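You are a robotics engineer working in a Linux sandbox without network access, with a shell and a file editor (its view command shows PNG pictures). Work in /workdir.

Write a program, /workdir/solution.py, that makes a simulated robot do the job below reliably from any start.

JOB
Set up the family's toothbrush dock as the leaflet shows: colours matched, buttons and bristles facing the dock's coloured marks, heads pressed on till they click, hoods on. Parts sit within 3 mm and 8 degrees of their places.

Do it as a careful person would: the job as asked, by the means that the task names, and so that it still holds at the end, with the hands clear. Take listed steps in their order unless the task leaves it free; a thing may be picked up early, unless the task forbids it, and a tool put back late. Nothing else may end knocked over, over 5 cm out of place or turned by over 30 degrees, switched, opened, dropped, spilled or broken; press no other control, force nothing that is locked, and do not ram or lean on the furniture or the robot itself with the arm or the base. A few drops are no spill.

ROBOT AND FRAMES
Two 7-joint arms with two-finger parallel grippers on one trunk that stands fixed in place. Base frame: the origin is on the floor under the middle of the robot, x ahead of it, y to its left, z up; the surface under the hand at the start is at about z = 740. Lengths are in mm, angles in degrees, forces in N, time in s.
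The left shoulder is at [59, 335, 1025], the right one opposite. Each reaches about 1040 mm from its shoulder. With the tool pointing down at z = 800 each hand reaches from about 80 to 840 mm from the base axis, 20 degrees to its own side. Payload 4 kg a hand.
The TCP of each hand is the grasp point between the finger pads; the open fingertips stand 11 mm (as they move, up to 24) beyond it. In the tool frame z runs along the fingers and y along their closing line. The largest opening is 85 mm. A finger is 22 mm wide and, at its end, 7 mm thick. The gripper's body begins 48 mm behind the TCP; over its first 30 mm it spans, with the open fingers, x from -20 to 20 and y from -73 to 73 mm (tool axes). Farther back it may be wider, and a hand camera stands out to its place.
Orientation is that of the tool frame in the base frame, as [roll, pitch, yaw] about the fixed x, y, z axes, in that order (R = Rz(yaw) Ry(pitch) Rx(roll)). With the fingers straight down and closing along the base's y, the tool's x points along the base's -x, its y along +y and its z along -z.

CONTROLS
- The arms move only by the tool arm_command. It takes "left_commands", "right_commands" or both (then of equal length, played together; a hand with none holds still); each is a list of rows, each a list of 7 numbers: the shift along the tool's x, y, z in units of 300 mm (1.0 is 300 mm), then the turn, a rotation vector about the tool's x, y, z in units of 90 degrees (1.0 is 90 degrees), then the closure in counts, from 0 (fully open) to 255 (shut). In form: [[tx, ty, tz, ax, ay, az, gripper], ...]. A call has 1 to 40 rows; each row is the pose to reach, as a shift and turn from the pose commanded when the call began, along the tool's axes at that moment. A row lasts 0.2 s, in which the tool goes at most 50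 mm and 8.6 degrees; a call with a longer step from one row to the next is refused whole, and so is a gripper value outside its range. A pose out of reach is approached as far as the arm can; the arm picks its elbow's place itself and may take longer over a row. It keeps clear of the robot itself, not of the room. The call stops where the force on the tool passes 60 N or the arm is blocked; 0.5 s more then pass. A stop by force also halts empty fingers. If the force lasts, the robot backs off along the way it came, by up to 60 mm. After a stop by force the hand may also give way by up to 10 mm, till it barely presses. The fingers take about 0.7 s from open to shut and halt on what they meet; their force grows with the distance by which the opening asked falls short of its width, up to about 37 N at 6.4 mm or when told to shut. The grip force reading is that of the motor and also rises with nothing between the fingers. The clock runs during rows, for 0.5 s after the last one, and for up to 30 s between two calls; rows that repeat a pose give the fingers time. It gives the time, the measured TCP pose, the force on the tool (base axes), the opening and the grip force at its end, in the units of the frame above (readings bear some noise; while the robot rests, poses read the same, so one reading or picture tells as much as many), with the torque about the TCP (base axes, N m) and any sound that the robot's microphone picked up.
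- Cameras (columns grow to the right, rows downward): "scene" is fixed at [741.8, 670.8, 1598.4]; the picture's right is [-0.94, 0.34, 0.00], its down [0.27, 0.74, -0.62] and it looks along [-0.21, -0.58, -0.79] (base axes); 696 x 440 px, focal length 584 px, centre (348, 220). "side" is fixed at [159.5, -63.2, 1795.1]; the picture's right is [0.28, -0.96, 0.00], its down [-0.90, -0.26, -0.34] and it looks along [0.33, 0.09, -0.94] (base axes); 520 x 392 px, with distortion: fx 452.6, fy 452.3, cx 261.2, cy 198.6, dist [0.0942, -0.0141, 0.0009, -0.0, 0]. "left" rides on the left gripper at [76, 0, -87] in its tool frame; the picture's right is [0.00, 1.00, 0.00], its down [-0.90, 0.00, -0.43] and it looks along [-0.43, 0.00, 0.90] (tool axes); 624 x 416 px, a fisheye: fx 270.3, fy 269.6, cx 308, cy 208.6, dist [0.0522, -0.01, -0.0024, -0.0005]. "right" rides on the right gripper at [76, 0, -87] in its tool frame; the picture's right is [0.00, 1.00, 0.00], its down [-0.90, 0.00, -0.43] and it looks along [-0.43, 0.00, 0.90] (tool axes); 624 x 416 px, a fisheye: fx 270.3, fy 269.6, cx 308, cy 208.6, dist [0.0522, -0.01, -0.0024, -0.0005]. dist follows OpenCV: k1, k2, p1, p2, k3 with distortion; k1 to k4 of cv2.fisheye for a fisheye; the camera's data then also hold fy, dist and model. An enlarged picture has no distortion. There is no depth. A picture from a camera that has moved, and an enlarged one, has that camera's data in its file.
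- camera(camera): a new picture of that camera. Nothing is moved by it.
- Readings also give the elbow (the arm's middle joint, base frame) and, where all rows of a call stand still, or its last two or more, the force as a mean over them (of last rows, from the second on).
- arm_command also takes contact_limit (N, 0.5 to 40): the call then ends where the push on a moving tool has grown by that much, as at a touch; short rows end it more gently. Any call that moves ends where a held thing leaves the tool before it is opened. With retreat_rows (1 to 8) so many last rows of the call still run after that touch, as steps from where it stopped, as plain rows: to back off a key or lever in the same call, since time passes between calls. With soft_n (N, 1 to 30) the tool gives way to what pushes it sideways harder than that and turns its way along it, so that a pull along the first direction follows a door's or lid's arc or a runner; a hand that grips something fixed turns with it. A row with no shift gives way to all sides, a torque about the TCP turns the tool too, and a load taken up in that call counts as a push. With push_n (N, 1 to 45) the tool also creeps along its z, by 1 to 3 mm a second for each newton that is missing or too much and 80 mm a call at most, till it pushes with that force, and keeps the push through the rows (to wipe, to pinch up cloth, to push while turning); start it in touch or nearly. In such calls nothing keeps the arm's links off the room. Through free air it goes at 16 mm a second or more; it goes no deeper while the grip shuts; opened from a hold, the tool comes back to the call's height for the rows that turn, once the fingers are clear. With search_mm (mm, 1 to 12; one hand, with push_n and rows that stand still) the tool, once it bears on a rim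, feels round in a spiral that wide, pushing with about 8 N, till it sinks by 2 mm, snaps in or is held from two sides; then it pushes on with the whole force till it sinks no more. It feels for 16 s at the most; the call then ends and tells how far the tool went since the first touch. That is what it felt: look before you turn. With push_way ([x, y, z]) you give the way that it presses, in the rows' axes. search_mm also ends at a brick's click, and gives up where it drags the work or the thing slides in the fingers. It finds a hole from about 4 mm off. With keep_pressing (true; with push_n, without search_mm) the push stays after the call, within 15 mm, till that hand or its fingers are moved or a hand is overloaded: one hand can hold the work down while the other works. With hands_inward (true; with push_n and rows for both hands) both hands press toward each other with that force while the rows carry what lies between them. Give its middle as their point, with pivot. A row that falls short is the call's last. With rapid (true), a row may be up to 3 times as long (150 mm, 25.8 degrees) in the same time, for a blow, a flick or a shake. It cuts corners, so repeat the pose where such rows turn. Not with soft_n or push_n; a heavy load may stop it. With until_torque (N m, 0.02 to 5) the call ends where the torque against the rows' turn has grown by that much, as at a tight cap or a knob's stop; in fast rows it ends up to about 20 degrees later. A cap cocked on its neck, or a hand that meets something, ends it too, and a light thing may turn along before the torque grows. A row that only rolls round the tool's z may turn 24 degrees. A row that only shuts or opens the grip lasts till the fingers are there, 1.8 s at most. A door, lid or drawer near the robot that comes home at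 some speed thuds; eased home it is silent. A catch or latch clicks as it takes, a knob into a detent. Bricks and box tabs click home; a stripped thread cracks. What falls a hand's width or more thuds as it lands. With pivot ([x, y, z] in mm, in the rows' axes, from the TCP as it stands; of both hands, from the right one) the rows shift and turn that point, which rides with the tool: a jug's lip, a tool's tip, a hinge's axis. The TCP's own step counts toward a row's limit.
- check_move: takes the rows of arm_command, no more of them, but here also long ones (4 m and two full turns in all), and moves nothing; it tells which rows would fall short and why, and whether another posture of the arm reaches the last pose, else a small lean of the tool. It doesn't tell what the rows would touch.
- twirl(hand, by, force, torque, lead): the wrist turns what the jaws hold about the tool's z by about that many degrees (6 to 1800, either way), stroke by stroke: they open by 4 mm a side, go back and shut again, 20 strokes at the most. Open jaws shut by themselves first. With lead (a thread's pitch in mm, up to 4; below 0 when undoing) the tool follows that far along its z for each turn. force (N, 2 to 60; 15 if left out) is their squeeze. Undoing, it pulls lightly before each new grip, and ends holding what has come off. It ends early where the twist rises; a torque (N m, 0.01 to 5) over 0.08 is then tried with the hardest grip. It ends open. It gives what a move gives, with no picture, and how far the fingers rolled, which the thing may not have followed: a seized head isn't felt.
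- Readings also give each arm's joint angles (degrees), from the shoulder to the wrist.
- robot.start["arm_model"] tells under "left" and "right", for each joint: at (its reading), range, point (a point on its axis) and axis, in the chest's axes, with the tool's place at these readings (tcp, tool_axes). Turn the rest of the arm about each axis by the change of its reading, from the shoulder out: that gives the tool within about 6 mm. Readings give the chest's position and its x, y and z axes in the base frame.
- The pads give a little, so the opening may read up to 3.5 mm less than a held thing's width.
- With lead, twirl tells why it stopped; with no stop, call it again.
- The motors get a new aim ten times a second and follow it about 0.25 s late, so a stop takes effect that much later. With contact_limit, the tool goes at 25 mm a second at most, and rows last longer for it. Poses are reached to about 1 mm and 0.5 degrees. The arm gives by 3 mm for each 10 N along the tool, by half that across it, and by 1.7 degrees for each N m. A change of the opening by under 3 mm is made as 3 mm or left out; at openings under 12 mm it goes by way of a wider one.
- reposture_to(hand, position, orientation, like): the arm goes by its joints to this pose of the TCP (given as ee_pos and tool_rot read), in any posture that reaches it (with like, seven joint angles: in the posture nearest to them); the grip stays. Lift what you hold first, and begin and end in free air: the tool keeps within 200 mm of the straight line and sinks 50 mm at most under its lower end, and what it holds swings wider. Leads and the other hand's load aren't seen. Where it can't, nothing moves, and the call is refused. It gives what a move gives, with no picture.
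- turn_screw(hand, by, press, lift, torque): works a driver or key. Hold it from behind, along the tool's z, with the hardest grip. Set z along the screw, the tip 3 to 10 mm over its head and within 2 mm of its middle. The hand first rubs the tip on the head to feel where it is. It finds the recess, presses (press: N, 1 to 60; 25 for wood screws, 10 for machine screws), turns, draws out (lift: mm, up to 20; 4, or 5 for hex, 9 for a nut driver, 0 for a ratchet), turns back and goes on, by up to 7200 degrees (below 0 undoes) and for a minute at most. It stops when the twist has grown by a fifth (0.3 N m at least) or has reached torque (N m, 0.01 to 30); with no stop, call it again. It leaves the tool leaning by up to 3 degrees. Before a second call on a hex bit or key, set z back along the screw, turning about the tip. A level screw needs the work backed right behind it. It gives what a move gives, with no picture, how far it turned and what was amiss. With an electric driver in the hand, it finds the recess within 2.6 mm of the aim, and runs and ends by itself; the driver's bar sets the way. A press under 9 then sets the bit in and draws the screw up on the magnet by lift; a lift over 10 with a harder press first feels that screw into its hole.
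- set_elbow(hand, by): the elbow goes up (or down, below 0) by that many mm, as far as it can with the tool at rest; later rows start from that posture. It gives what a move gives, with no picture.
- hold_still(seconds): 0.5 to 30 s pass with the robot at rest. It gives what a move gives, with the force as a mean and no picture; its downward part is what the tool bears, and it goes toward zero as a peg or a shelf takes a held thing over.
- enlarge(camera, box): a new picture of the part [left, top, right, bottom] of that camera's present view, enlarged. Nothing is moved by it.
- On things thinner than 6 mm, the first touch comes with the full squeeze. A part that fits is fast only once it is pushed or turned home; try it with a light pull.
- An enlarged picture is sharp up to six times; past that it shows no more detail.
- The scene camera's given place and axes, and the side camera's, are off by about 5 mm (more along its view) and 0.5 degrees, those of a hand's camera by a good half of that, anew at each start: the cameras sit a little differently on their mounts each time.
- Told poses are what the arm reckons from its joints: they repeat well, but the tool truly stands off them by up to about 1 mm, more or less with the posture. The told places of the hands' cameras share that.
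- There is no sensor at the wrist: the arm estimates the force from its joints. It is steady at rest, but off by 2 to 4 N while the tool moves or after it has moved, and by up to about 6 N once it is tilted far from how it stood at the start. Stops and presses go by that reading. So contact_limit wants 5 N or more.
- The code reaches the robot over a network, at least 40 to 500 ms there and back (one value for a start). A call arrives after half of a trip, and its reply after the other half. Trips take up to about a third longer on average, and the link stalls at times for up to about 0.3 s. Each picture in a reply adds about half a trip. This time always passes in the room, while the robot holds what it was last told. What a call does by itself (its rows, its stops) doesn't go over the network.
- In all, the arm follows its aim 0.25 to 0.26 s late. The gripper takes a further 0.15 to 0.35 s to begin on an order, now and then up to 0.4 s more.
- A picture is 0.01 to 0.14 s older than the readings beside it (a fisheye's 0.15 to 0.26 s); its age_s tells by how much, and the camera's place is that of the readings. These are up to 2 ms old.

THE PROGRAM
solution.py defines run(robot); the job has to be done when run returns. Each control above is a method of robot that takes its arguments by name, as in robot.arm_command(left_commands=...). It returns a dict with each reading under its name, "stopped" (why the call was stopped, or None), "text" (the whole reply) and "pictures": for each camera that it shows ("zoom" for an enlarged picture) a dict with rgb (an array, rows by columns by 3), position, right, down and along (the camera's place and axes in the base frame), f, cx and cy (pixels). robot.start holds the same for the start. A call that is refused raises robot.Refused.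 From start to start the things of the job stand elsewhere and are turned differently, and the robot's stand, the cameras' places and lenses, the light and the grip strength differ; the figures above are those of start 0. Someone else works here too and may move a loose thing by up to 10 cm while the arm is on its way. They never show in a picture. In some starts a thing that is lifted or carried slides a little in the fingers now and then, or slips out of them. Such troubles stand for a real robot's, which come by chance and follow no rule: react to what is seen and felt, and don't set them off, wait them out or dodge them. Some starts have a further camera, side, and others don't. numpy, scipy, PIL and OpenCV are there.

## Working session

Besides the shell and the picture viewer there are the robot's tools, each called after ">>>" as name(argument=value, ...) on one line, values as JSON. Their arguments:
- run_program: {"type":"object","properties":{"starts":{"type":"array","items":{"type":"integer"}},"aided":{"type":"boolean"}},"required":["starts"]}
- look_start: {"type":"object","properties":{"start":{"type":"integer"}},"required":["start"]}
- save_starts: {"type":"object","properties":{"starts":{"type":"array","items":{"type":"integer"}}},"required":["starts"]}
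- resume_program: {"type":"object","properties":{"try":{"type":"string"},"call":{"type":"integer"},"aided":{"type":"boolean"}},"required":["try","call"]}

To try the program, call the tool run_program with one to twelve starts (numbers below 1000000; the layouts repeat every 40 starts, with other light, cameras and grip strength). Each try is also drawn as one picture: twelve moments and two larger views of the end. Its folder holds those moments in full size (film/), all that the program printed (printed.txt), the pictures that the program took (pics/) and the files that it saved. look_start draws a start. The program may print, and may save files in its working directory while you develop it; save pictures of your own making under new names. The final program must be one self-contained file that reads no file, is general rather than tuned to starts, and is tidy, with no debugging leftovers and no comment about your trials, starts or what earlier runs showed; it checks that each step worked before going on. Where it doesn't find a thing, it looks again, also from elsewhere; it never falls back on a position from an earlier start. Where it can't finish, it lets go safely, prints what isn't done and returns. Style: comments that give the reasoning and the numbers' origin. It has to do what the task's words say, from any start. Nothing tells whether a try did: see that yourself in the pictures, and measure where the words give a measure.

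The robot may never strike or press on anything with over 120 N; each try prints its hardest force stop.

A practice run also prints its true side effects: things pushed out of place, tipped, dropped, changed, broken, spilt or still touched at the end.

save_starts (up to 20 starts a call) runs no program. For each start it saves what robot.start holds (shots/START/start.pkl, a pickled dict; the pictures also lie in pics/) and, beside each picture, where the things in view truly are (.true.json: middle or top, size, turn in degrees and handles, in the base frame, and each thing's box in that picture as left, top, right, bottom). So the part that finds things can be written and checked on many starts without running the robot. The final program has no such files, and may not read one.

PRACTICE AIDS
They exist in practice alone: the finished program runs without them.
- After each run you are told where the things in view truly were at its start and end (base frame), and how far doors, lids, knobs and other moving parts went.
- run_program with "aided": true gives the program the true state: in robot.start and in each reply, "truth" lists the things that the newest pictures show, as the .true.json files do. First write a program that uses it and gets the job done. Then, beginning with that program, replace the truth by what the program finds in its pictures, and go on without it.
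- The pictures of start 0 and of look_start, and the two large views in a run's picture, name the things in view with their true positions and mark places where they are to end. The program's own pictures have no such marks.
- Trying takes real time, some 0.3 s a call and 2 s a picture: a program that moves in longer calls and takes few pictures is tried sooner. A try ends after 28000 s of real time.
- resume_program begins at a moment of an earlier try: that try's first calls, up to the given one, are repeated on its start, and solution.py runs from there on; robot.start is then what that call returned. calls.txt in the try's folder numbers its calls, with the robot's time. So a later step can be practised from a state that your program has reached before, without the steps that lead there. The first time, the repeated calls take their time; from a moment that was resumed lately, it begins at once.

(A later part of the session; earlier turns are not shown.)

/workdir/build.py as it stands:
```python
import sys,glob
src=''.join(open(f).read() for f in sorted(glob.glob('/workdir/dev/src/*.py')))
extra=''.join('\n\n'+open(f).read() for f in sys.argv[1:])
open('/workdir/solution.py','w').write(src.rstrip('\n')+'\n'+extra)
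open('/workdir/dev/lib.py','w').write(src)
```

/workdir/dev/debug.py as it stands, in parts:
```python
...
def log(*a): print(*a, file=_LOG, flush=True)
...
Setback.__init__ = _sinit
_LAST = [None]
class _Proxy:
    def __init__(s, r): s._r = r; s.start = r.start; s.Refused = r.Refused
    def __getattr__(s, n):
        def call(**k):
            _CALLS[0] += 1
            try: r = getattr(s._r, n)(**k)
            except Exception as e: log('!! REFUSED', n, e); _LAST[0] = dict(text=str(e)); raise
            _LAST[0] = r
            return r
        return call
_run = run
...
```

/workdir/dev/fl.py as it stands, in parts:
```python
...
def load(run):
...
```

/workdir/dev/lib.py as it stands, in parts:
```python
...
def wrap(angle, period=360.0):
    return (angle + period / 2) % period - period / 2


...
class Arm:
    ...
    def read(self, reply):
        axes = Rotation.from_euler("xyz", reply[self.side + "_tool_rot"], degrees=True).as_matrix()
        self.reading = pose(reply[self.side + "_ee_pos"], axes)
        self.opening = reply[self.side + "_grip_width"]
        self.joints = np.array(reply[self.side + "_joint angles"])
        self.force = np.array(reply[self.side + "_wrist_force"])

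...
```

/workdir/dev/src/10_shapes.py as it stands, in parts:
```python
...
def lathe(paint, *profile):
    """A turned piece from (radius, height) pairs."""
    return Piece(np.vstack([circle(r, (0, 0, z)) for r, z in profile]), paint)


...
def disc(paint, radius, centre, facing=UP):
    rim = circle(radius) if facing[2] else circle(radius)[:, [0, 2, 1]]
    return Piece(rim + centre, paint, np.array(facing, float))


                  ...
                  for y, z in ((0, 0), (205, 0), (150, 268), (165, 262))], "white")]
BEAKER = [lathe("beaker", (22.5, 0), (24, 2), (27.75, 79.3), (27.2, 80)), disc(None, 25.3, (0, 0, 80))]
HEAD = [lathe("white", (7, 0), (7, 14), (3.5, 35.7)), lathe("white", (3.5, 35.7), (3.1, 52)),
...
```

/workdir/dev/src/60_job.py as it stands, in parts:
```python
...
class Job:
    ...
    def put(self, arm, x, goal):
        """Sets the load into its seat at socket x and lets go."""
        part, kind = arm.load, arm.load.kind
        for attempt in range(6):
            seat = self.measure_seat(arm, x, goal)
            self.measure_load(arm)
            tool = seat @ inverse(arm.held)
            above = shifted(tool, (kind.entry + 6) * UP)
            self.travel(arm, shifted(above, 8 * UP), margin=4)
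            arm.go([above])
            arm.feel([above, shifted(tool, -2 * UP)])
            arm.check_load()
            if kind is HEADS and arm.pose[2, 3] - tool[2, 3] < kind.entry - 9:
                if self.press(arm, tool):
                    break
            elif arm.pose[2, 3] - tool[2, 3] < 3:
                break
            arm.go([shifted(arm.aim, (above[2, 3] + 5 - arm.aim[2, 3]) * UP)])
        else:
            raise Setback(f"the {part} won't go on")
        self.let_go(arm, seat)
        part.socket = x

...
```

View /tmp/m.png

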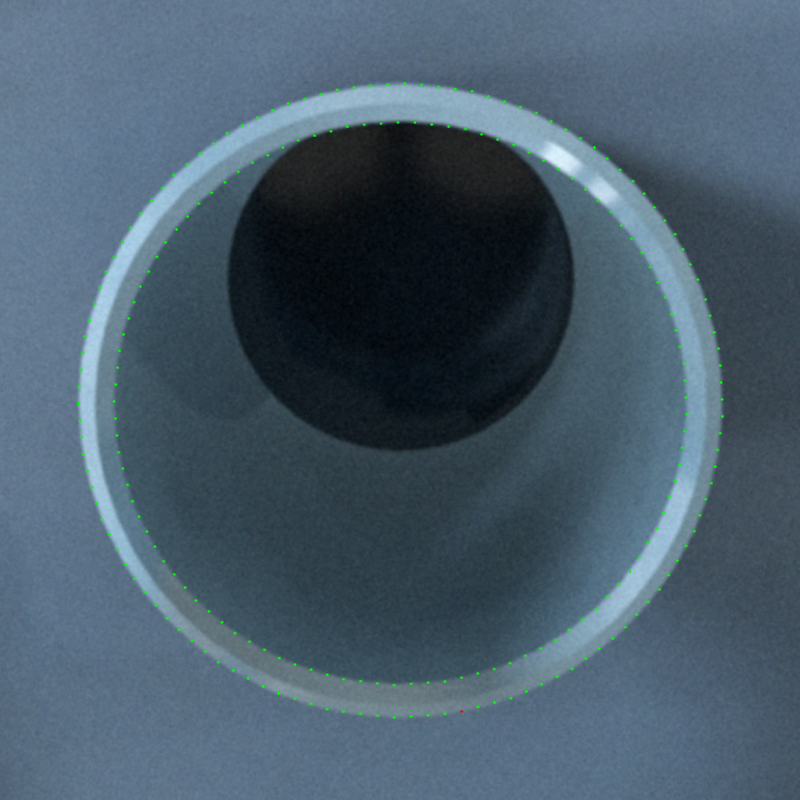

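```bash
cd /workdir && ls shots/0 shots/0/pics; python3 - <<'E'
import json,glob
for f in sorted(glob.glob('/workdir/shots/0/**/*true.json',recursive=True))[:1]:
    d=json.load(open(f)); print(str(d)[:1200])
E
```

```text
shots/0:
pics
start.pkl

shots/0/pics:
000_left.json
000_left.png
000_left.true.json
000_right.json
000_right.png
000_right.true.json
000_scene.json
000_scene.png
000_scene.true.json
000_side.json
000_side.png
000_side.true.json
{'time_s': 0.0, 'things': [{'name': 'toothbrush dock', 'centre': [569.0, 56.0, 757.0], 'size': [330.0, 80.0, 34.0], 'yaw': -90.0, 'tilt': 0, 'foot_top_z': [740.0, 774.0], 'box': [146, 201, 337, 251]}, {'name': 'rinsing beaker', 'centre': [606.0, -204.0, 780.0], 'size': [56.0, 55.0, 80.0], 'yaw': -8.0, 'tilt': 0, 'foot_top_z': [740.0, 820.0], 'box': [90, 224, 137, 272]}, {'name': 'teal toothbrush handle', 'centre': [608.0, 408.0, 825.0], 'size': [27.0, 27.0, 169.0], 'yaw': -39.0, 'tilt': 0, 'foot_top_z': [740.0, 909.0], 'box': [420, 233, 477, 304]}, {'name': 'teal collar ring', 'centre': [430.0, 80.0, 744.0], 'size': [17.0, 17.0, 8.0], 'yaw': 89.0, 'tilt': 0, 'foot_top_z': [740.0, 748.0], 'box': [240, 136, 252, 149]}, {'name': 'bristle hood', 'centre': [697.0, 112.0, 754.0], 'size': [18.0, 20.0, 28.0], 'yaw': 159.0, 'tilt': 0, 'foot_top_z': [740.0, 768.0], 'box': [269, 273, 283, 291]}, {'name': 'pink toothbrush handle', 'centre': [473.0, 458.0, 825.0], 'size': [27.0, 27.0, 169.0], 'yaw': -162.0, 'tilt': 0, 'foot_top_z': [740.0, 909.0], 'box': [461, 165, 531, 217]}, {'name': 'pink collar ring', 'centre': [431.0, 399.0, 744.0], 'size': [17.0, 17.0, 8.0], 'yaw': 122.0, 'tilt': 0, 'foot
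```

```bash
cd /workdir && python3 - <<'E'
import re
p='dev/src/10_shapes.py'; s=open(p).read()
s=s.replace('BEAKER = [lathe("beaker", (22.5, 0), (24, 2), (27.75, 79.3), (27.2, 80)), disc(None, 25.3, (0, 0, 80))]','BEAKER = [lathe("beaker", (22.5, 0), (24, 2), (28.15, 79.3), (27.65, 80)), disc(None, 25, (0, 0, 80))]')
open(p,'w').write(s)
E
python3 build.py dev/debug.py
```

```text
(no output)
```

>>> run_program(starts=[0])

```text
start 0: the program ran to its end; ended at 571 s after 236 calls; force stops 0; side effects: dock head3 is still touched; picture: runs/012_start0/film.png
truly, at the start (base frame, mm): toothbrush dock middle [569.0, 56.0, 757.0], turned -90.0 degrees; rinsing beaker middle [606.0, -204.0, 780.0], turned -8.0 degrees; teal toothbrush handle middle [608.0, 408.0, 825.0], turned -39.0 degrees; teal collar ring middle [430.0, 80.0, 744.0], turned 89.0 degrees; bristle hood middle [697.0, 112.0, 754.0], turned 159.0 degrees; pink toothbrush handle middle [473.0, 458.0, 825.0], turned -162.0 degrees; pink collar ring middle [431.0, 399.0, 744.0], turned 122.0 degrees; bristle hood middle [376.0, 62.0, 754.0], turned -71.0 degrees; yellow toothbrush handle middle [481.0, 201.0, 825.0], turned -47.0 degrees; yellow collar ring middle [426.0, 188.0, 744.0], turned 1.0 degrees; bristle hood middle [474.0, 23.0, 754.0], turned 162.0 degrees; red toothbrush handle middle [528.0, 354.0, 825.0], turned -134.0 degrees; red collar ring middle [455.0, -33.0, 744.0], turned 20.0 degrees; bristle hood middle [403.0, 120.0, 754.0], turned 55.0 degrees; toothbrush head middle [490.0, -211.0, 793.0], turned -109.0 degrees; toothbrush head middle [474.0, -258.0, 793.0], turned -109.0 degrees
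truly, at the end (base frame, mm): toothbrush dock middle [569.0, 56.0, 757.0], turned -90.0 degrees; rinsing beaker middle [570.0, -62.0, 802.0], turned -83.0 degrees; teal toothbrush handle middle [570.0, 190.0, 834.0], turned -87.0 degrees; teal collar ring middle [569.0, 190.0, 893.0], turned -2.0 degrees; bristle hood middle [697.0, 112.0, 754.0], turned 159.0 degrees; pink toothbrush handle middle [569.0, 131.0, 834.0], turned -88.0 degrees; pink collar ring middle [569.0, 131.0, 893.0], turned 32.0 degrees; bristle hood middle [376.0, 62.0, 754.0], turned -71.0 degrees; yellow toothbrush handle middle [570.0, 70.0, 834.0], turned -88.0 degrees; yellow collar ring middle [570.0, 70.0, 893.0], turned -88.0 degrees; bristle hood middle [474.0, 23.0, 754.0], turned 162.0 degrees; red toothbrush handle middle [569.0, -1.0, 858.0], turned -94.0 degrees; red collar ring middle [570.0, -9.0, 917.0], turned -71.0 degrees; bristle hood middle [403.0, 120.0, 754.0], turned 55.0 degrees; toothbrush head middle [490.0, -211.0, 793.0], turned -109.0 degrees; toothbrush head middle [474.0, -258.0, 793.0], turned -109.0 degrees
, line 1436, in work
    self.fill(kind, x)
    ~~~~~~~~~^^^^^^^^^
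  File "solution.py", line 1481, in g
    r = f(self, *a, **k)
  File "solution.py", line 1417, in fill
    self.put(plan.arm, x, plan.goal)
    ~~~~~~~~^^^^^^^^^^^^^^^^^^^^^^^^
  File "solution.py", line 1481, in g
    r = f(self, *a, **k)
  File "solution.py", line 1340, in put
    seat = self.measure_seat(arm, x, goal)
  File "solution.py", line 1481, in g
    r = f(self, *a, **k)
  File "solution.py", line 1330, in measure_seat
    raise Setback("the dock isn't where it was")
<run_path>.Setback: the dock isn't where it was
```

```bash
cd /workdir && sed -n '/^FILL beaker/,$p' runs/012_start0/log.txt | cut -c1-170 | sed 's/np.float64//g' | head -150
```

```text
FILL beaker 118.0 call 40 real 83
   check failed right: right hand would fall short: row 22, 23, 24 (row 22: joint 7 at its end (1 is at the shoulder); short by 2.0 mm and 75.0 degrees; another posture o
  TAKE beaker (602.0 -204.0 740.0 yaw 0.0 lean 0.0) right face ((60.0), 0, 55.5) tilt 20 spare 16 cost 0.0 goal (567.6 -62.3 762.0 yaw -75.1 lean 0.0)
      #43 r take (600.5 -207.4 870.2 az 60 t 20) e[ 0.23 -0.38  0.5 ] w71.3 F[-2.  -1.3  1.4] J[-24  46 -48  92  26  42  33]
    fit7 measure (604.1 -203.3 740.0 yaw 0.0 lean 0.0) -> (604.2 -203.5 740.1 yaw -0.3 lean 0.0) s=0.99
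      #45 r take (602.5 -205.8 850.4 az 60 t 20) e[ 0.15  0.73 -0.15] w71.3 F[-2.8 -0.3  2.2] J[-23  48 -46  93  27  39  32]
      #46 r take (602.1 -206.2 824.6 az 60 t 20) e[-0.25  0.33 -0.26] w71.3 F[-1.8 -0.7  1. ] J[-22  50 -44  94  28  36  32]
    fit8 measure (604.2 -203.5 740.1 yaw 0.0 lean 0.0) -> (604.2 -203.5 740.1 yaw -0.4 lean 0.0) s=0.87
      #48 r grip (602.6 -206.4 825.1 az 60 t 20) e w55.7 F[-2.1 -0.7  1.1] J[-22  50 -44  94  28  36  32]
      #49 r take (602.6 -206.6 841.6 az 60 t 20) e[ 0.09 -0.19 -0.35] w55.7 F[-3.6  0.4 -1.5] J[-23  48 -45  94  27  38  32]
  PUT call 49
      #50 r measure_seat (564.6 -61.9 885.2 az -15 t 20) e[ 0.19 -0.44 -0.38] w55.7 F[-4.2  1.6 -0.6] J[ 38  36   3  91  21  42 -65]
    fit9 measure_seat (568.6 55.7 740.0 yaw -90.1 lean 0.0) -> (568.2 55.9 740.3 yaw -90.1 lean 0.0) s=0.97
   seat (568.0 -62.1 762.3 yaw -75.1 lean 0.0)
    fit10 measure_load (567.9 -63.1 800.8 yaw -75.2 lean 0.2) -> (567.0 -62.6 800.3 yaw -75.2 lean 0.5) s=0.62
      #53 r put (564.7 -61.3 873.7 az -15 t 21) e[-0.08  0.03  0.34] w55.7 F[-3.4  0.2 -0.9] J[ 39  37   4  92  22  40 -66]
      #54 r put (564.6 -60.9 865.0 az -15 t 21) e[-0.18  0.43 -0.36] w55.7 F[-2.8  1.9  0.6] J[ 39  38   4  93  22  38 -67]
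      #55 r put (565.2 -61.2 847.0 az -15 t 21) e[0.42 0.13 1.64] w55.7 F[-3.2  0.2  2.2] J[ 38  39   3  94  24  36 -69]
      #56 r grip (564.8 -61.0 845.7 az -15 t 21) e w65.6 F[-3.1 -0.7  0. ] J[ 38  39   4  94  24  36 -69]
      #57 r let_go (564.8 -60.9 874.4 az -15 t 21) e[-0.08  0.29 -0.04] w65.6 F[-2.5  1.7  0.6] J[ 38  37   3  92  23  40 -67]
FILL handle 45.0 call 57 real 113
      #58 r look_from (400.7 -479.6 1031.0 az 0 t -0) e[0.69 0.35 0.96] w65.6 F[-0.9  1.8 -0.5] J[-28  10  -5  98   1  72  23]
      #59 l look_from (365.7 361.0 996.1 az -60 t 30) e[-0.15 -0.33  0.45] w85.1 F[ 0.5  3.  -0.1] J[-44   4  -8 121 -33  62 113]
    fit11 measure (528.6 354.0 740.0 yaw 0.0 lean 0.0) -> (527.4 353.6 741.1 yaw -0.3 lean 0.1) s=0.92
    fit12 read_button (527.4 353.6 741.1 yaw -135.0 lean 0.0) -> (527.2 353.6 741.6 yaw -130.9 lean 0.1) s=0.87
  TAKE red handle (527.2 353.6 741.6 yaw -130.9 lean 0.0) left face ((75.0), 0, 26.5) tilt 20 spare 16 cost 0.0 goal (568.1 10.9 749.3 yaw -90.1 lean 0.0)
      #62 l take (523.8 358.0 918.4 az -56 t 20) e[-0.24 -0.25 -0.7 ] w42.5 F[-0.2  1.8  1.9] J[-23  25  -9 104 -21  47  84]
    fit13 measure (528.6 353.6 741.6 yaw -130.9 lean 0.0) -> (528.2 353.6 741.1 yaw -134.2 lean 0.1) s=0.92
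      #64 l take (525.2 358.1 935.8 az -56 t 20) e[ 0.2  -0.22  0.47] w42.5 F[-0.6  1.5 -0.6] J[-23  24  -9 102 -20  49  83]
      #65 l take (525.5 358.5 873.3 az -56 t 20) e[ 0.5   0.18 -0.34] w42.5 F[-1.3  1.1  2.1] J[-24  30 -11 107 -22  38  87]
    fit14 measure (528.6 353.6 741.1 yaw -130.9 lean 0.0) -> (528.2 353.7 740.7 yaw -132.8 lean 0.1) s=0.91
      #67 l grip (525.9 358.5 873.7 az -56 t 20) e w25.5 F[-1.3  0.6  1.5] J[-23  30 -10 107 -22  39  87]
      #68 l take (525.2 358.3 903.8 az -56 t 20) e[-0.23 -0.13  0.21] w25.5 F[-1.1  1.1 -1.1] J[-23  27 -10 105 -20  44  85]
  PUT call 68
      #69 l measure_seat (563.1 12.2 934.4 az -15 t 20) e[ 0.23 -0.02  0.51] w25.5 F[-0.5  0.3 -1.9] J[ 47  32  18  89  -5  41 -15]
    fit15 measure_seat (569.4 55.5 740.3 yaw -90.1 lean 0.0) -> (569.1 55.6 740.7 yaw -90.1 lean 0.0) s=0.98
   seat (569.0 10.6 749.7 yaw -90.1 lean 0.0)
    fit16 measure_load (568.3 10.4 801.7 yaw -90.2 lean 0.4) -> (568.3 9.9 801.4 yaw -90.2 lean 0.7) s=0.82
      #72 l put (563.7 12.0 921.9 az -15 t 20) e[0.21 0.43 0.34] w25.5 F[-1.4 -0.1 -0.4] J[ 48  34  19  89  -5  40 -16]
      #73 l put (563.9 11.9 914.0 az -15 t 20) e[0.41 0.33 0.44] w25.5 F[-0.3  2.6  0.6] J[ 48  34  19  90  -5  38 -16]
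      #74 l put (564.4 11.7 882.4 az -15 t 20) e[0.91 0.13 1.84] w25.5 F[0.4 1.3 4.3] J[ 48  37  18  92  -6  34 -16]
      #75 l grip (563.4 12.0 880.7 az -15 t 20) e w35.6 F[ 1.  -0.4  1.3] J[ 47  37  18  92  -6  34 -16]
      #76 l let_go (563.7 11.9 941.9 az -15 t 20) e[ 0.03  0.15 -0.23] w35.6 F[-0.6  1.1  1.5] J[ 48  32  19  87  -4  44 -16]
FILL handle -15.0 call 76 real 144
      #77 l look_from (316.9 170.8 995.5 az 45 t 30) e[ 0.64  0.59 -0.2 ] w35.6 F[0.5 0.4 0.4] J[ 110    8   56  120   26   63 -112]
    fit17 measure (480.4 200.4 740.0 yaw 0.0 lean 0.0) -> (479.8 200.1 740.8 yaw 1.5 lean 0.1) s=0.92
    fit18 read_button (479.8 200.1 740.8 yaw -48.0 lean 0.0) -> (479.7 200.1 741.2 yaw -49.6 lean 0.1) s=0.86
  TAKE yellow handle (479.7 200.1 741.2 yaw -49.6 lean 0.0) left face ((330.0), 0, 26.5) tilt 20 spare 16 cost 0.0 goal (569.1 70.6 749.7 yaw -90.1 lean 0.0)
      #81 l take (478.6 205.7 919.0 az -80 t 20) e[-0.07  0.12  0.36] w42.9 F[-1.   0.3  1.2] J[  0  22  -4 108 -25  47  93]
    fit19 measure (481.1 200.1 741.2 yaw -49.6 lean 0.0) -> (480.9 199.9 741.2 yaw -47.8 lean 0.1) s=0.96
      #83 l take (480.5 205.6 934.8 az -80 t 20) e[0.59 0.16 0.15] w42.9 F[-1.4  0.7  0.6] J[  0  21  -3 106 -24  50  92]
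      #84 l take (479.7 205.6 873.8 az -80 t 20) e[-0.21  0.16  0.11] w42.9 F[0.4 1.1 0.9] J[ -1  27  -6 111 -27  40  96]
    fit20 measure (481.3 199.9 741.2 yaw -49.6 lean 0.0) -> (480.9 199.9 741.2 yaw -49.6 lean 0.1) s=0.93
      #86 l grip (479.9 205.4 874.2 az -80 t 20) e w25.5 F[0.4 1.1 1. ] J[ -1  27  -6 111 -27  40  96]
      #87 l take (480.7 205.7 904.3 az -80 t 20) e[0.84 0.3  0.34] w25.5 F[-0.8  0.8 -0.2] J[ -1  24  -5 109 -25  45  94]
  PUT call 87
      #88 l measure_seat (572.4 75.7 934.2 az -120 t 20) e[ 0.43  0.2  -0.18] w25.5 F[ 0.   0.7 -1. ] J[ 11  44 -11  65 -12  75 105]
    fit21 measure_seat (569.1 55.2 740.7 yaw -90.1 lean 0.0) -> (569.1 55.1 740.7 yaw -90.1 lean 0.0) s=0.99
   seat (569.1 70.1 749.7 yaw -90.1 lean 0.0)
    fit22 measure_load (568.7 70.8 801.2 yaw -89.9 lean 0.2) -> (569.4 71.1 800.7 yaw -89.8 lean 0.1) s=0.91
      #91 l put (571.6 74.7 922.2 az -120 t 20) e[-0.06 -0.25  0.24] w25.5 F[-0.3 -0.1 -1.1] J[ 11  45 -11  66 -12  74 105]
      #92 l put (570.7 74.8 913.9 az -120 t 20) e[-0.96 -0.15 -0.06] w25.5 F[0.  0.7 1. ] J[ 11  46 -11  67 -12  73 106]
      #93 l put (571.9 74.1 883.3 az -120 t 20) e[ 0.24 -0.85  2.34] w25.5 F[-1.8  2.5  5.6] J[ 10  48 -11  69 -12  69 107]
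      #94 l grip (571.9 74.1 883.3 az -120 t 20) e w35.6 F[-1.2  2.   2.6] J[ 10  48 -11  69 -12  69 107]
      #95 l let_go (571.5 74.7 937.7 az -120 t 20) e[-0.3   0.24 -1.36] w35.6 F[-1.2  0.7  0.8] J[ 10  45 -12  64 -12  76 104]
FILL handle -75.0 call 95 real 174
      #96 l look_from (365.9 520.5 1019.7 az -90 t 0) e[-0.08  0.51 -2.25] w35.6 F[ 0.1 -0.1  0.9] J[-28   9   5 101  -1  70 123]
    fit23 measure (472.8 456.8 740.0 yaw 0.0 lean 0.0) -> (472.5 457.1 740.6 yaw 2.0 lean 0.1) s=0.89
      #98 l look_from (551.0 390.0 1022.8 az -90 t -0) e[ 0.02 -0.07  0.78] w35.6 F[-0.4  1.   1.5] J[-6 26  1 76  0 77 98]
    fit24 measure (473.3 457.1 740.6 yaw 0.0 lean 0.0) -> (473.0 457.2 740.9 yaw -2.0 lean 0.1) s=0.96
      #100 l look_from (545.5 595.7 945.6 az -75 t 30) e[ 0.25  0.2  -0.04] w35.6 F[-1.7  0.3  0.9] J[-44  47  -3  60 -24  87 121]
    fit25 measure (473.0 458.0 740.9 yaw 0.0 lean 0.0) -> (473.2 458.2 741.3 yaw 6.8 lean 0.1) s=0.96
    fit26 read_button (473.2 458.2 741.3 yaw -162.0 lean 0.0) -> (473.3 458.2 741.5 yaw -164.1 lean 0.1) s=0.90
  TAKE pink handle (473.3 458.2 741.5 yaw -164.1 lean 0.0) left face ((135.0), 0, 26.5) tilt 10 spare 16 cost 0.2 goal (569.2 130.1 749.7 yaw -90.1 lean 0.0)
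      #103 l take (470.5 459.4 918.1 az -30 t 10) e[-0.48 -0.08 -0.13] w42.9 F[0.4 1.  3. ] J[-14  21  12 108 -17  47  66]
    fit27 measure (474.0 457.5 741.5 yaw -164.1 lean 0.0) -> (473.5 457.7 740.8 yaw -163.4 lean 0.1) s=0.93
      #105 l take (471.0 459.9 934.0 az -29 t 10) e[-0.21  0.94  0.3 ] w42.9 F[-0.7  2.   0.8] J[-14  19  13 107 -16  50  65]
      #106 l take (471.2 459.2 872.3 az -29 t 10) e[-0.01  0.24 -0.24] w42.9 F[-0.9  1.5  2.3] J[-16  25  10 112 -20  39  69]
    fit28 measure (473.5 457.7 740.8 yaw -164.1 lean 0.0) -> (473.4 457.7 740.6 yaw -163.0 lean 0.1) s=0.92
      #108 l grip (471.2 459.3 872.7 az -29 t 10) e w25.5 F[-0.9  1.5  2.3] J[-16  25  10 112 -20  39  69]
      #109 l take (470.9 458.5 903.0 az -29 t 10) e[-0.24 -0.63  0.39] w25.5 F[ 0.6  0.7 -0.8] J[-15  22  12 110 -18  44  66]
  PUT call 109
      #110 l measure_seat (567.2 128.0 933.3 az 45 t 10) e[-0.12 -0.21 -0.29] w25.5 F[-0.3  2.6 -0.8] J[ 49  38  39  81 -15  63 -56]
    fit29 measure_seat (569.1 55.9 740.7 yaw -90.1 lean 0.0) -> (568.9 55.7 740.5 yaw -90.1 lean 0.0) s=0.95
   seat (569.1 130.7 749.5 yaw -90.1 lean 0.0)
    fit30 measure_load (568.9 130.2 801.2 yaw -90.5 lean 0.1) -> (569.1 129.9 800.8 yaw -90.5 lean 0.3) s=0.86
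      #113 l put (567.6 128.6 920.8 az 45 t 10) e[0.16 0.01 0.15] w25.5 F[0.4 0.7 1.6] J[ 48  40  38  81 -16  63 -56]
      #114 l put (567.1 128.7 912.0 az 45 t 10) e[-0.34  0.11 -0.65] w25.5 F[0.5 0.  1.2] J[ 48  40  38  82 -16  61 -56]
      #115 l put (567.6 128.6 881.6 az 45 t 10) e[0.16 0.01 1.95] w25.5 F[-1.3  1.   4.8] J[ 48  42  37  84 -17  57 -56]
      #116 l grip (567.5 128.7 881.6 az 45 t 10) e w35.6 F[-0.3  0.5  1.3] J[ 48  42  37  84 -17  57 -56]
      #117 l let_go (567.4 128.5 943.0 az 45 t 10) e[-0.1  -0.13 -0.47] w35.6 F[ 0.2  0.4 -1. ] J[ 48  38  38  79 -15  66 -57]
FILL handle -135.0 call 117 real 209
      #118 l look_from (445.7 381.7 994.9 az 60 t 30) e[-1.17 -1.   -0.71] w35.6 F[ 1.2 -0.4  1.1] J[ 71  14  67 118  21  45 -78]
    fit31 measure (607.2 408.4 740.0 yaw 0.0 lean 0.0) -> (606.5 408.0 740.9 yaw -3.1 lean 0.1) s=0.92
    fit32 read_button (606.5 408.0 740.9 yaw -39.0 lean 0.0) -> (606.2 407.9 741.5 yaw -42.1 lean 0.1) s=0.87
  TAKE teal handle (606.2 407.9 741.5 yaw -42.1 lean 0.0) left face ((0.0), 0, 26.5) tilt 20 spare 16 cost 0.0 goal (569.2 190.7 749.5 yaw -90.1 lean 0.0)
      #121 l take (602.2 412.1 919.1 az -42 t 20) e[0.19 0.36 0.18] w42.9 F[-0.3  0.2  1.1] J[-21  32  -4  91 -20  48  72]
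    fit33 measure (607.6 407.9 741.5 yaw -42.1 lean 0.0) -> (607.6 408.2 741.1 yaw -39.9 lean 0.1) s=0.90
      #123 l take (603.3 412.7 924.2 az -42 t 20) e[-0.07  0.68  0.44] w42.9 F[-1.6  1.3  1.9] J[-19  32  -2  90 -21  50  73]
      #124 l take (603.1 412.4 873.7 az -42 t 20) e[-0.27  0.38  0.04] w42.9 F[-0.1  1.2  1.1] J[-21  36  -4  93 -22  43  76]
    fit34 measure (608.0 407.8 741.1 yaw -42.1 lean 0.0) -> (607.6 408.2 740.5 yaw -39.8 lean 0.1) s=0.89
      #126 l grip (603.4 412.3 874.2 az -42 t 20) e w25.5 F[-0.2  1.1  1.1] J[-21  36  -4  93 -22  43  76]
      #127 l take (603.2 411.8 904.0 az -42 t 20) e[-0.18 -0.34  0.08] w25.5 F[-1.2  1.1 -1.5] J[-20  34  -3  91 -22  47  74]
  PUT call 127
      #128 l measure_seat (568.7 196.9 934.0 az -90 t 20) e[-0.49  0.14 -0.81] w25.5 F[ 1.2  1.  -0.4] J[ -7  35 -17  84 -12  60  89]
    fit35 measure_seat (569.3 55.3 740.5 yaw -90.1 lean 0.0) -> (569.2 55.2 740.5 yaw -90.1 lean 0.0) s=1.00
   seat (569.5 190.2 749.5 yaw -90.1 lean 0.0)
    fit36 measure_load (568.6 190.6 800.4 yaw -90.3 lean 0.0) -> (568.4 190.7 800.2 yaw -90.2 lean 0.2) s=0.92
      #131 l put (569.2 196.6 922.5 az -90 t 20) e[-0.1   0.36  0.53] w25.5 F[0.3 0.7 0. ] J[ -7  36 -17  85 -12  59  90]
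      #132 l put (569.3 196.4 914.0 az -90 t 20) e[-0.    0.16  0.03] w25.5 F[ 0.  -0.8 -0.6] J[ -7  37 -17  86 -12  58  90]
      #133 l put (569.8 196.0 883.2 az -90 t 20) e[ 0.5  -0.24  2.23] w25.5 F[-1.6  0.   4.9] J[ -7  39 -16  88 -13  53  92]
      #134 l grip (569.6 195.9 883.2 az -90 t 20) e w35.6 F[-0.7  0.6  2. ] J[ -7  39 -16  88 -12  53  92]
      #135 l let_go (569.4 196.2 925.8 az -90 t 20) e[-0.12  0.13 -1.25] w35.6 F[ 0.5  1.1 -1.3] J[ -7  36 -16  85 -12  59  90]
FILL collar ring 45.0 call 135 real 240
  TAKE red collar ring (455.0 -33.0 740.0 yaw 0.0 lean 0.0) right face ((120.0), 0, 17.2) tilt 10 spare 16 cost 0.0 goal (569.1 10.2 889.3 yaw -90.1 lean 0.0)
      #137 l take (399.4 479.1 1029.0 az 0 t 0) e[-0.63 -0.87 -1.  ] w35.6 F[-0.2  1.  -0.3] J[-14  10  12  99  -2  71  26]
      #139 r take (456.6 -36.1 813.2 az 120 t 10) e[-0.34  0.2   0.27] w32.8 F[-2.2  0.6  2. ] J[  9  46 -35  95  20  46  72]
    fit37 measure (453.6 -33.0 740.0 yaw 0.0 lean 0.0) -> (453.7 -32.7 741.0 yaw -0.9 lean 0.0) s=0.98
      #141 r take (455.4 -35.8 794.5 az 120 t 10) e[-0.18  0.27  0.53] w32.8 F[-2.6 -0.6 -0.4] J[  9  48 -34  96  21  43  71]
      #142 r take (455.9 -35.8 768.8 az 120 t 10) e[ 0.32  0.27 -0.17] w32.8 F[-4.   0.9  2.3] J[ 10  50 -32  96  22  40  71]
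    fit38 measure (453.3 -32.7 741.0 yaw 0.0 lean 0.0) -> (453.6 -32.8 740.5 yaw -1.1 lean 0.0) s=0.99
      #144 r grip (455.8 -35.8 768.5 az 120 t 10) e w17.2 F[-4.   0.9  2.3] J[ 10  50 -32  96  22  40  71]
      #145 r take (455.3 -35.3 802.7 az 120 t 10) e[-0.36  0.55  0.13] w17.2 F[-4.3 -0.2 -0.2] J[  9  47 -34  95  21  44  71]
  PUT call 145
      #146 r measure_seat (543.2 18.2 958.5 az 30 t 10) e[ 0.21 -0.01  0.19] w17.2 F[-1.7  0.5  0.1] J[ 32  36  -8  74   7  61 -10]
      #148 r measure_seat (562.9 -16.1 957.6 az 30 t 10) e[-0.09  0.22 -0.74] w17.2 F[-3.6  0.8  0.4] J[28 36 -8 74  6 60 -6]
    fit39 measure_seat (568.0 11.6 749.7 yaw -90.1 lean 0.0) -> (568.1 11.3 749.3 yaw -92.0 lean 0.0) s=0.74
   seat (568.2 11.1 889.0 yaw -90.1 lean 0.0)
    fit40 measure_load (565.9 -14.6 929.8 yaw -90.2 lean 0.2) -> (565.8 -14.6 930.1 yaw -90.2 lean 0.4) s=0.93
      #151 r put (565.0 9.4 959.1 az 30 t 10) e[-0.15  0.21 -0.49] w17.2 F[-3.4  0.7 -0.5] J[30 38 -8 70  6 62 -8]
      #152 r put (565.1 9.3 951.3 az 30 t 10) e[-0.05  0.11 -0.29] w17.2 F[-0.9  0.7 -1. ] J[30 38 -8 71  6 61 -8]
      #153 r put (566.0 9.6 917.6 az 30 t 10) e[0.85 0.41 3.01] w17.2 F[-1.1 -0.4  2.7] J[30 40 -7 74  7 56 -9] STOP stopped in row 15 (right hand): the force on the tool
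      #154 r grip (566.0 9.6 917.5 az 30 t 10) e w27.3 F[-1.  -0.4  2.1] J[30 40 -7 74  7 56 -9]
      #155 r let_go (566.2 9.3 947.3 az 30 t 10) e[ 0.2 -0.3 -0.1] w27.3 F[-3.2 -0.3 -0.8] J[30 38 -8 72  7 60 -8]
FILL collar ring -15.0 call 155 real 276
  TAKE yellow collar ring (425.0 186.0 740.0 yaw 0.0 lean 0.0) left face ((75.0), 0, 17.2) tilt 10 spare 16 cost 0.1 goal (569.2 70.2 889.3 yaw -90.1 lean 0.0)
      #157 r take (399.5 -480.0 1029.1 az 0 t 0) e[-0.53  0.02 -0.86] w27.3 F[-2.   0.9  0.9] J[-19  10   6  99  -1  71  25]
      #158 l take (423.6 183.0 812.6 az 75 t 10) e[-0.43  0.76 -0.29] w32.8 F[-0.1  0.6  2.2] J[ 44  34  21 114  -3  36 -99]
    fit41 measure (425.7 188.1 740.0 yaw 0.0 lean 0.0) -> (426.1 188.9 741.4 yaw 1.3 lean 0.0) s=1.00
      #160 l take (425.0 185.4 794.1 az 75 t 10) e[-0.04  0.3  -0.16] w32.8 F[0.4 0.5 1.4] J[ 43  36  20 115  -4  33 -98]
      #161 l take (425.0 185.0 769.3 az 75 t 10) e[-0.04 -0.1   0.04] w32.8 F[-0.3 -0.2  0.9] J[ 43  39  19 115  -5  29 -98]
    fit42 measure (426.1 188.9 741.4 yaw 0.0 lean 0.0) -> (426.1 189.0 741.6 yaw 1.4 lean 0.0) s=0.99
      #163 l grip (425.0 185.1 769.5 az 75 t 10) e w16.5 F[-0.4 -0.1  1. ] J[ 43  39  19 115  -5  29 -98]
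      #164 l take (425.0 184.8 803.8 az 75 t 10) e[-0.02 -0.41  0.45] w16.5 F[0.8 0.2 0.9] J[ 44  35  21 114  -4  35 -98]
  PUT call 164
      #165 l measure_seat (556.0 94.4 957.9 az -15 t 10) e[-0.15 -0.1  -0.11] w16.5 F[0.1 0.9 2.1] J[ 23  30  -5  84   6  57 -15]
      #167 l measure_seat (545.3 56.1 957.9 az -15 t 10) e[-0.4   0.23 -0.13] w16.5 F[-0.3  0.4  0.7] J[ 28  31  -5  82   7  57 -20]
    fit43 measure_seat (569.7 69.9 749.7 yaw -90.1 lean 0.0) -> (569.5 69.7 749.0 yaw -89.6 lean 0.1) s=0.81
   seat (569.7 70.2 888.6 yaw -90.1 lean 0.0)
    fit44 measure_load (549.1 54.7 930.1 yaw -90.5 lean 0.2) -> (549.2 54.9 930.2 yaw -90.4 lean 0.2) s=0.93
```

```bash
cd /workdir && sed -n '/^FILL head/,$p' runs/012_start0/log.txt | cut -c1-190 | sed 's/np.float64//g' | head -50
```

```text
FILL head 45.0 call 211 real 373
  TAKE head (443.8 -350.3 756.0 yaw 72.0 lean 0.0) right face (180, -4.7, 15.2) tilt 10 spare 16 cost 1.3 goal (569.1 10.2 898.5 yaw -90.1 lean 0.0)
      #213 l take (399.7 479.3 1029.3 az -0 t 0) e[-0.3  -0.74 -0.74] w27.3 F[-0.5  0.2  0. ] J[-22  10   2  99   0  71  25]
      #214 r take (450.1 -348.8 881.6 az -108 t 10) e[0.83 0.11 0.4 ] w31.2 F[-2.   1.6  2.3] J[  21   26   23  109    0   50 -108]
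    fit53 measure (443.1 -353.1 756.0 yaw -108.0 lean 0.0) -> (443.0 -353.2 755.9 yaw -109.7 lean 0.1) s=0.79
FILL head 45.0 call 215 real 380
  TAKE head (443.0 -353.2 755.9 yaw -109.7 lean 0.0) right face (90, 0.3, 12) tilt 10 spare 16 cost 1.0 goal (569.1 10.2 898.5 yaw -90.1 lean 0.0)
      #217 r take (411.9 -342.5 901.3 az -20 t 10) e[-0.31 -0.3   0.07] w27.9 F[-2.2  1.6  0.7] J[  1  12   0 125   6  34 -26]
    fit54 measure (443.0 -353.2 755.9 yaw -109.7 lean 0.0) -> (443.0 -353.3 755.9 yaw -108.6 lean 0.1) s=0.92
      #219 r take (439.6 -352.1 861.1 az -19 t 10) e[-0.77  0.31 -0.07] w27.9 F[-0.9  1.9  0.9] J[ -1  20   0 124   6  27 -23]
      #220 r take (440.3 -352.3 836.4 az -18 t 10) e[-0.07  0.11  0.23] w27.9 F[-3.1  0.7  1.9] J[ -1  24   1 125   7  22 -23]
    fit55 measure (443.0 -352.9 755.9 yaw -108.6 lean 0.0) -> (443.0 -353.1 756.0 yaw -108.0 lean 0.1) s=0.77
      #222 r grip (440.5 -352.2 836.8 az -18 t 10) e w12.1 F[-3.2  0.8  1.9] J[ -1  24   1 125   7  22 -23]
      #223 r take (440.7 -352.4 861.4 az -18 t 10) e[ 0.3  -0.15 -0.11] w12.1 F[-1.5  3.3 -0.2] J[ -1  20   0 124   6  27 -22]
  PUT call 223
      #224 r measure_seat (566.7 29.8 1010.6 az -0 t 10) e[ 0.42 -0.48 -0.46] w12.1 F[-2.8  1.1 -0.4] J[ 35  40  -7  57  12  76 -42]
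      #226 r measure_seat (566.3 -9.7 1011.0 az -0 t 10) e[ 0.04  0.08 -0.07] w12.1 F[-2.8  1.   0.6] J[ 31  36  -8  64  11  73 -40]
    fit56 measure_seat (568.4 11.6 749.7 yaw -90.1 lean 0.0) -> (568.2 11.4 749.2 yaw -90.0 lean 0.1) s=0.67
   seat (568.3 11.3 898.1 yaw -90.1 lean 0.0)
    fit57 measure_load (568.9 -9.5 930.6 yaw -90.1 lean 0.1) -> (569.0 -9.6 930.6 yaw -89.8 lean 0.4) s=0.78
      #229 r put (565.1 11.2 1012.4 az -1 t 10) e[-0.04  0.21 -0.21] w12.1 F[-2.9 -1.8  1.1] J[ 33  38  -7  60  11  75 -42]
      #230 r put (565.1 11.1 1004.9 az -1 t 10) e[-0.04  0.11  0.29] w12.1 F[-3.7 -0.3  1.1] J[ 33  38  -7  62  11  73 -42]
      #231 r put (565.5 11.4 990.3 az -1 t 10) e[ 0.36  0.41 13.69] w12.1 F[-2.3  1.6 -0.6] J[ 33  38  -7  64  11  70 -42] STOP stopped in row 9 (right hand): the force on the tool changed
      #232 r put (565.2 11.2 1010.8 az -1 t 10) e[-0.3  -0.2   1.19] w12.1 F[-2.3 -0.2 -0.9] J[ 33  37  -7  61  11  74 -42]
      #233 r measure_seat (565.5 29.4 1013.0 az -0 t 10) e[-0.65 -0.53  1.95] w12.1 F[-1.6  2.4  1.9] J[ 35  39  -7  57  11  76 -42]
      #235 r measure_seat (565.4 -10.3 1011.3 az -0 t 10) e[-0.45 -0.26  0.3 ] w12.1 F[-2.   1.3 -1.7] J[ 31  36  -7  64  10  72 -40]
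    fit58 measure_seat (572.0 4.8 749.7 yaw -90.1 lean 0.0) -> (572.7 5.1 749.8 yaw -89.8 lean 0.4) s=0.10
!! SETBACK the dock isn't where it was call 236
Traceback (most recent call last):
  File "solution.py", line 1514, in run
    try: _run(_Proxy(robot))
         ~~~~^^^^^^^^^^^^^^^
  File "solution.py", line 1442, in run
    Job(robot).work()
    ~~~~~~~~~~~~~~~^^
  File "solution.py", line 1436, in work
    self.fill(kind, x)
    ~~~~~~~~~^^^^^^^^^
  File "solution.py", line 1481, in g
    r = f(self, *a, **k)
  File "solution.py", line 1417, in fill
    self.put(plan.arm, x, plan.goal)
    ~~~~~~~~^^^^^^^^^^^^^^^^^^^^^^^^
  File "solution.py", line 1481, in g
    r = f(self, *a, **k)
  File "solution.py", line 1340, in put
    seat = self.measure_seat(arm, x, goal)
  File "solution.py", line 1481, in g
    r = f(self, *a, **k)
  File "solution.py", line 1330, in measure_seat
```

View /workdir/runs/012_start0/film.png

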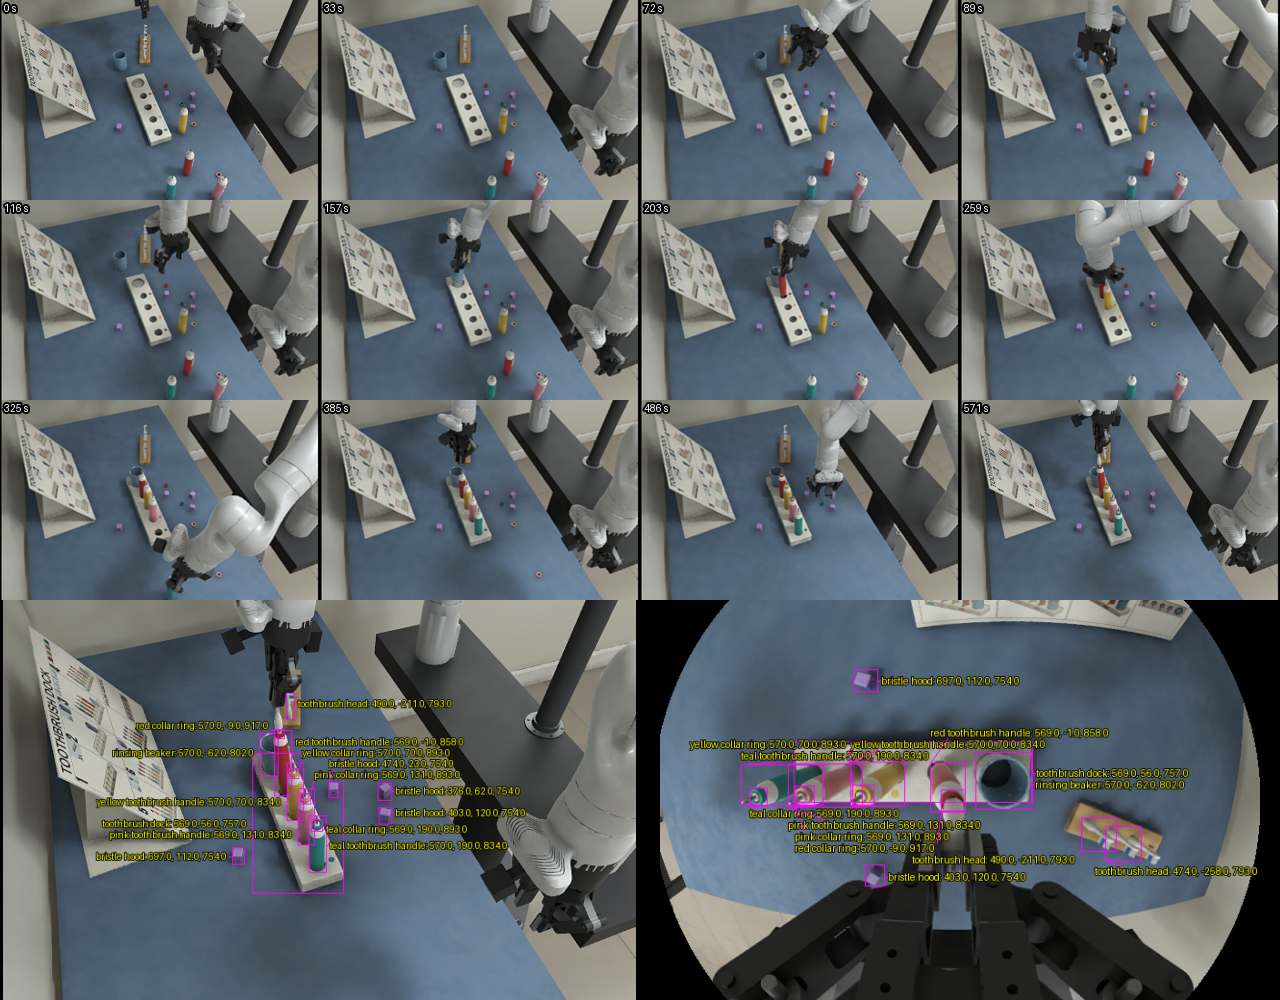

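```bash
cd /workdir && cat build.py && python3 - <<'E'
p='dev/src/60_job.py'; s=open(p).read()
s=s.replace("< kind.entry - 9:","< kind.entry - 4:")
open(p,'w').write(s)
p='dev/debug.py'; s=open(p).read()
s=s.replace("""            _LAST[0] = r
""","""            _LAST[0] = r
            if r.get('truth'): _truth(r['truth'])
""")
s=s.replace("_LAST = [None]\n","""_LAST = [None]; _SEEN = {}
def _truth(tr):
    things = tr['things'] if isinstance(tr, dict) else tr
    out = []
    for t in things:
        c = np.array(t.get('centre', t.get('top', [0, 0, 0]))); key = (*c, t.get('yaw'), t.get('tilt')); old = _SEEN.setdefault(t['name'], [])
        if not any(np.abs(np.subtract(o[:3], c)).max() < 2.5 and abs(wrap(o[3] - key[3])) < 3 and abs(o[4] - key[4]) < 3 for o in old):
            old.append(key); out.append(f"{t['name'].replace('toothbrush ', '').replace('collar ', '')} {c.astype(int)} y{key[3]:.0f} t{key[4]}")
    if out: log('        truth', '; '.join(out))
""")
open(p,'w').write(s)
E
python3 build.py dev/debug.py
```

```text
import sys,glob
src=''.join(open(f).read() for f in sorted(glob.glob('/workdir/dev/src/*.py')))
extra=''.join('\n\n'+open(f).read() for f in sys.argv[1:])
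open('/workdir/solution.py','w').write(src.rstrip('\n')+'\n'+extra)
open('/workdir/dev/lib.py','w').write(src)
```

>>> run_program(starts=[0,1], aided=true)

```text
start 0: the program ran to its end; ended at 460 s after 184 calls; force stops 0; side effects: none; picture: runs/013_start0/film.png
truly, at the start (base frame, mm): toothbrush dock middle [569.0, 56.0, 757.0], turned -90.0 degrees; rinsing beaker middle [606.0, -204.0, 780.0], turned -8.0 degrees; teal toothbrush handle middle [608.0, 408.0, 825.0], turned -39.0 degrees; teal collar ring middle [430.0, 80.0, 744.0], turned 89.0 degrees; bristle hood middle [697.0, 112.0, 754.0], turned 159.0 degrees; pink toothbrush handle middle [473.0, 458.0, 825.0], turned -162.0 degrees; pink collar ring middle [431.0, 399.0, 744.0], turned 122.0 degrees; bristle hood middle [376.0, 62.0, 754.0], turned -71.0 degrees; yellow toothbrush handle middle [481.0, 201.0, 825.0], turned -47.0 degrees; yellow collar ring middle [426.0, 188.0, 744.0], turned 1.0 degrees; bristle hood middle [474.0, 23.0, 754.0], turned 162.0 degrees; red toothbrush handle middle [528.0, 354.0, 825.0], turned -134.0 degrees; red collar ring middle [455.0, -33.0, 744.0], turned 20.0 degrees; bristle hood middle [403.0, 120.0, 754.0], turned 55.0 degrees; toothbrush head middle [490.0, -211.0, 793.0], turned -109.0 degrees; toothbrush head middle [474.0, -258.0, 793.0], turned -109.0 degrees
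truly, at the end (base frame, mm): toothbrush dock middle [569.0, 56.0, 757.0], turned -90.0 degrees; rinsing beaker middle [569.0, -62.0, 802.0], turned -84.0 degrees; teal toothbrush handle middle [569.0, 191.0, 834.0], turned -87.0 degrees; teal collar ring middle [430.0, 80.0, 744.0], turned 89.0 degrees; bristle hood middle [697.0, 112.0, 754.0], turned 159.0 degrees; pink toothbrush handle middle [569.0, 130.0, 834.0], turned -92.0 degrees; pink collar ring middle [448.0, 418.0, 744.0], turned -112.0 degrees; bristle hood middle [376.0, 62.0, 754.0], turned -71.0 degrees; yellow toothbrush handle middle [569.0, 70.0, 834.0], turned -88.0 degrees; yellow collar ring middle [569.0, 70.0, 893.0], turned -88.0 degrees; bristle hood middle [474.0, 23.0, 754.0], turned 162.0 degrees; red toothbrush handle middle [569.0, 11.0, 834.0], turned -95.0 degrees; red collar ring middle [569.0, 10.0, 893.0], turned -70.0 degrees; bristle hood middle [403.0, 120.0, 754.0], turned 55.0 degrees; toothbrush head middle [490.0, -211.0, 793.0], turned -109.0 degrees; toothbrush head middle [474.0, -258.0, 793.0], turned -109.0 degrees
    self.travel(arm, self.peek(arm, above, points, side), margin=9 if views else 22)
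    ~~~~~~~~~~~^^^^^^^^^^^^^^^^^^^^^^^^^^^^^^^^^^^^^^^^^^^^^^^^^^^^^^^^^^^^^^^^^^^^^
  File "solution.py", line 1085, in travel
    arm.go(self.route(arm, end, margin=margin, without=without))
    ~~~~~~^^^^^^^^^^^^^^^^^^^^^^^^^^^^^^^^^^^^^^^^^^^^^^^^^^^^^^
  File "solution.py", line 747, in go
    self.check_load()
    ~~~~~~~~~~~~~~~^^
  File "solution.py", line 765, in check_load
    raise Setback(f"the {thing} slipped out of the fingers")
<run_path>.Setback: the pink collar ring slipped out of the fingers

start 1: the program ran to its end; ended at 151 s after 67 calls; force stops 0; side effects: none; picture: runs/013_start1/film.png
truly, at the start (base frame, mm): toothbrush dock middle [636.0, -258.0, 757.0], turned 82.0 degrees; rinsing beaker middle [465.0, -502.0, 780.0], turned -174.0 degrees; teal toothbrush handle middle [684.0, 327.0, 825.0], turned -52.0 degrees; teal collar ring middle [467.0, 129.0, 744.0], turned -80.0 degrees; bristle hood middle [591.0, 73.0, 754.0], turned -60.0 degrees; pink toothbrush handle middle [426.0, 325.0, 825.0], turned -136.0 degrees; pink collar ring middle [342.0, -101.0, 744.0], turned 64.0 degrees; bristle hood middle [533.0, 117.0, 754.0], turned -8.0 degrees; yellow toothbrush handle middle [683.0, 133.0, 825.0], turned -6.0 degrees; yellow collar ring middle [601.0, -2.0, 744.0], turned 16.0 degrees; bristle hood middle [552.0, 6.0, 754.0], turned -96.0 degrees; red toothbrush handle middle [459.0, 260.0, 825.0], turned -80.0 degrees; red collar ring middle [529.0, -130.0, 744.0], turned -154.0 degrees; bristle hood middle [415.0, -155.0, 754.0], turned 63.0 degrees; toothbrush head middle [504.0, -274.0, 793.0], turned -98.0 degrees; toothbrush head middle [497.0, -324.0, 793.0], turned -98.0 degrees
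truly, at the end (base frame, mm): toothbrush dock middle [636.0, -258.0, 757.0], turned 82.0 degrees; rinsing beaker middle [653.0, -141.0, 802.0], turned -136.0 degrees; teal toothbrush handle middle [684.0, 327.0, 825.0], turned -52.0 degrees; teal collar ring middle [467.0, 129.0, 744.0], turned -80.0 degrees; bristle hood middle [591.0, 73.0, 754.0], turned -60.0 degrees; pink toothbrush handle middle [426.0, 325.0, 825.0], turned -136.0 degrees; pink collar ring middle [342.0, -101.0, 744.0], turned 64.0 degrees; bristle hood middle [533.0, 117.0, 754.0], turned -8.0 degrees; yellow toothbrush handle middle [683.0, 133.0, 825.0], turned -6.0 degrees; yellow collar ring middle [601.0, -2.0, 744.0], turned 16.0 degrees; bristle hood middle [552.0, 6.0, 754.0], turned -96.0 degrees; red toothbrush handle middle [459.0, 260.0, 825.0], turned -80.0 degrees; red collar ring middle [529.0, -130.0, 744.0], turned -154.0 degrees; bristle hood middle [415.0, -155.0, 754.0], turned 63.0 degrees; toothbrush head middle [504.0, -274.0, 793.0], turned -98.0 degrees; toothbrush head middle [497.0, -324.0, 793.0], turned -98.0 degrees
self.read_button(parts[0])
    ~~~~~~~~~~~~~~~~^^^^^^^^^^
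  File "solution.py", line 1209, in read_button
    arm = self.look_from(self.arms, points, cameras)
  File "solution.py", line 1094, in look_from
    self.travel(arm, T)
    ~~~~~~~~~~~^^^^^^^^
  File "solution.py", line 1085, in travel
    arm.go(self.route(arm, end, margin=margin, without=without))
    ~~~~~~^^^^^^^^^^^^^^^^^^^^^^^^^^^^^^^^^^^^^^^^^^^^^^^^^^^^^^
  File "solution.py", line 750, in go
    raise Setback(f"the {self.side} hand didn't get where it was sent")
<run_path>.Setback: the right hand didn't get where it was sent
```

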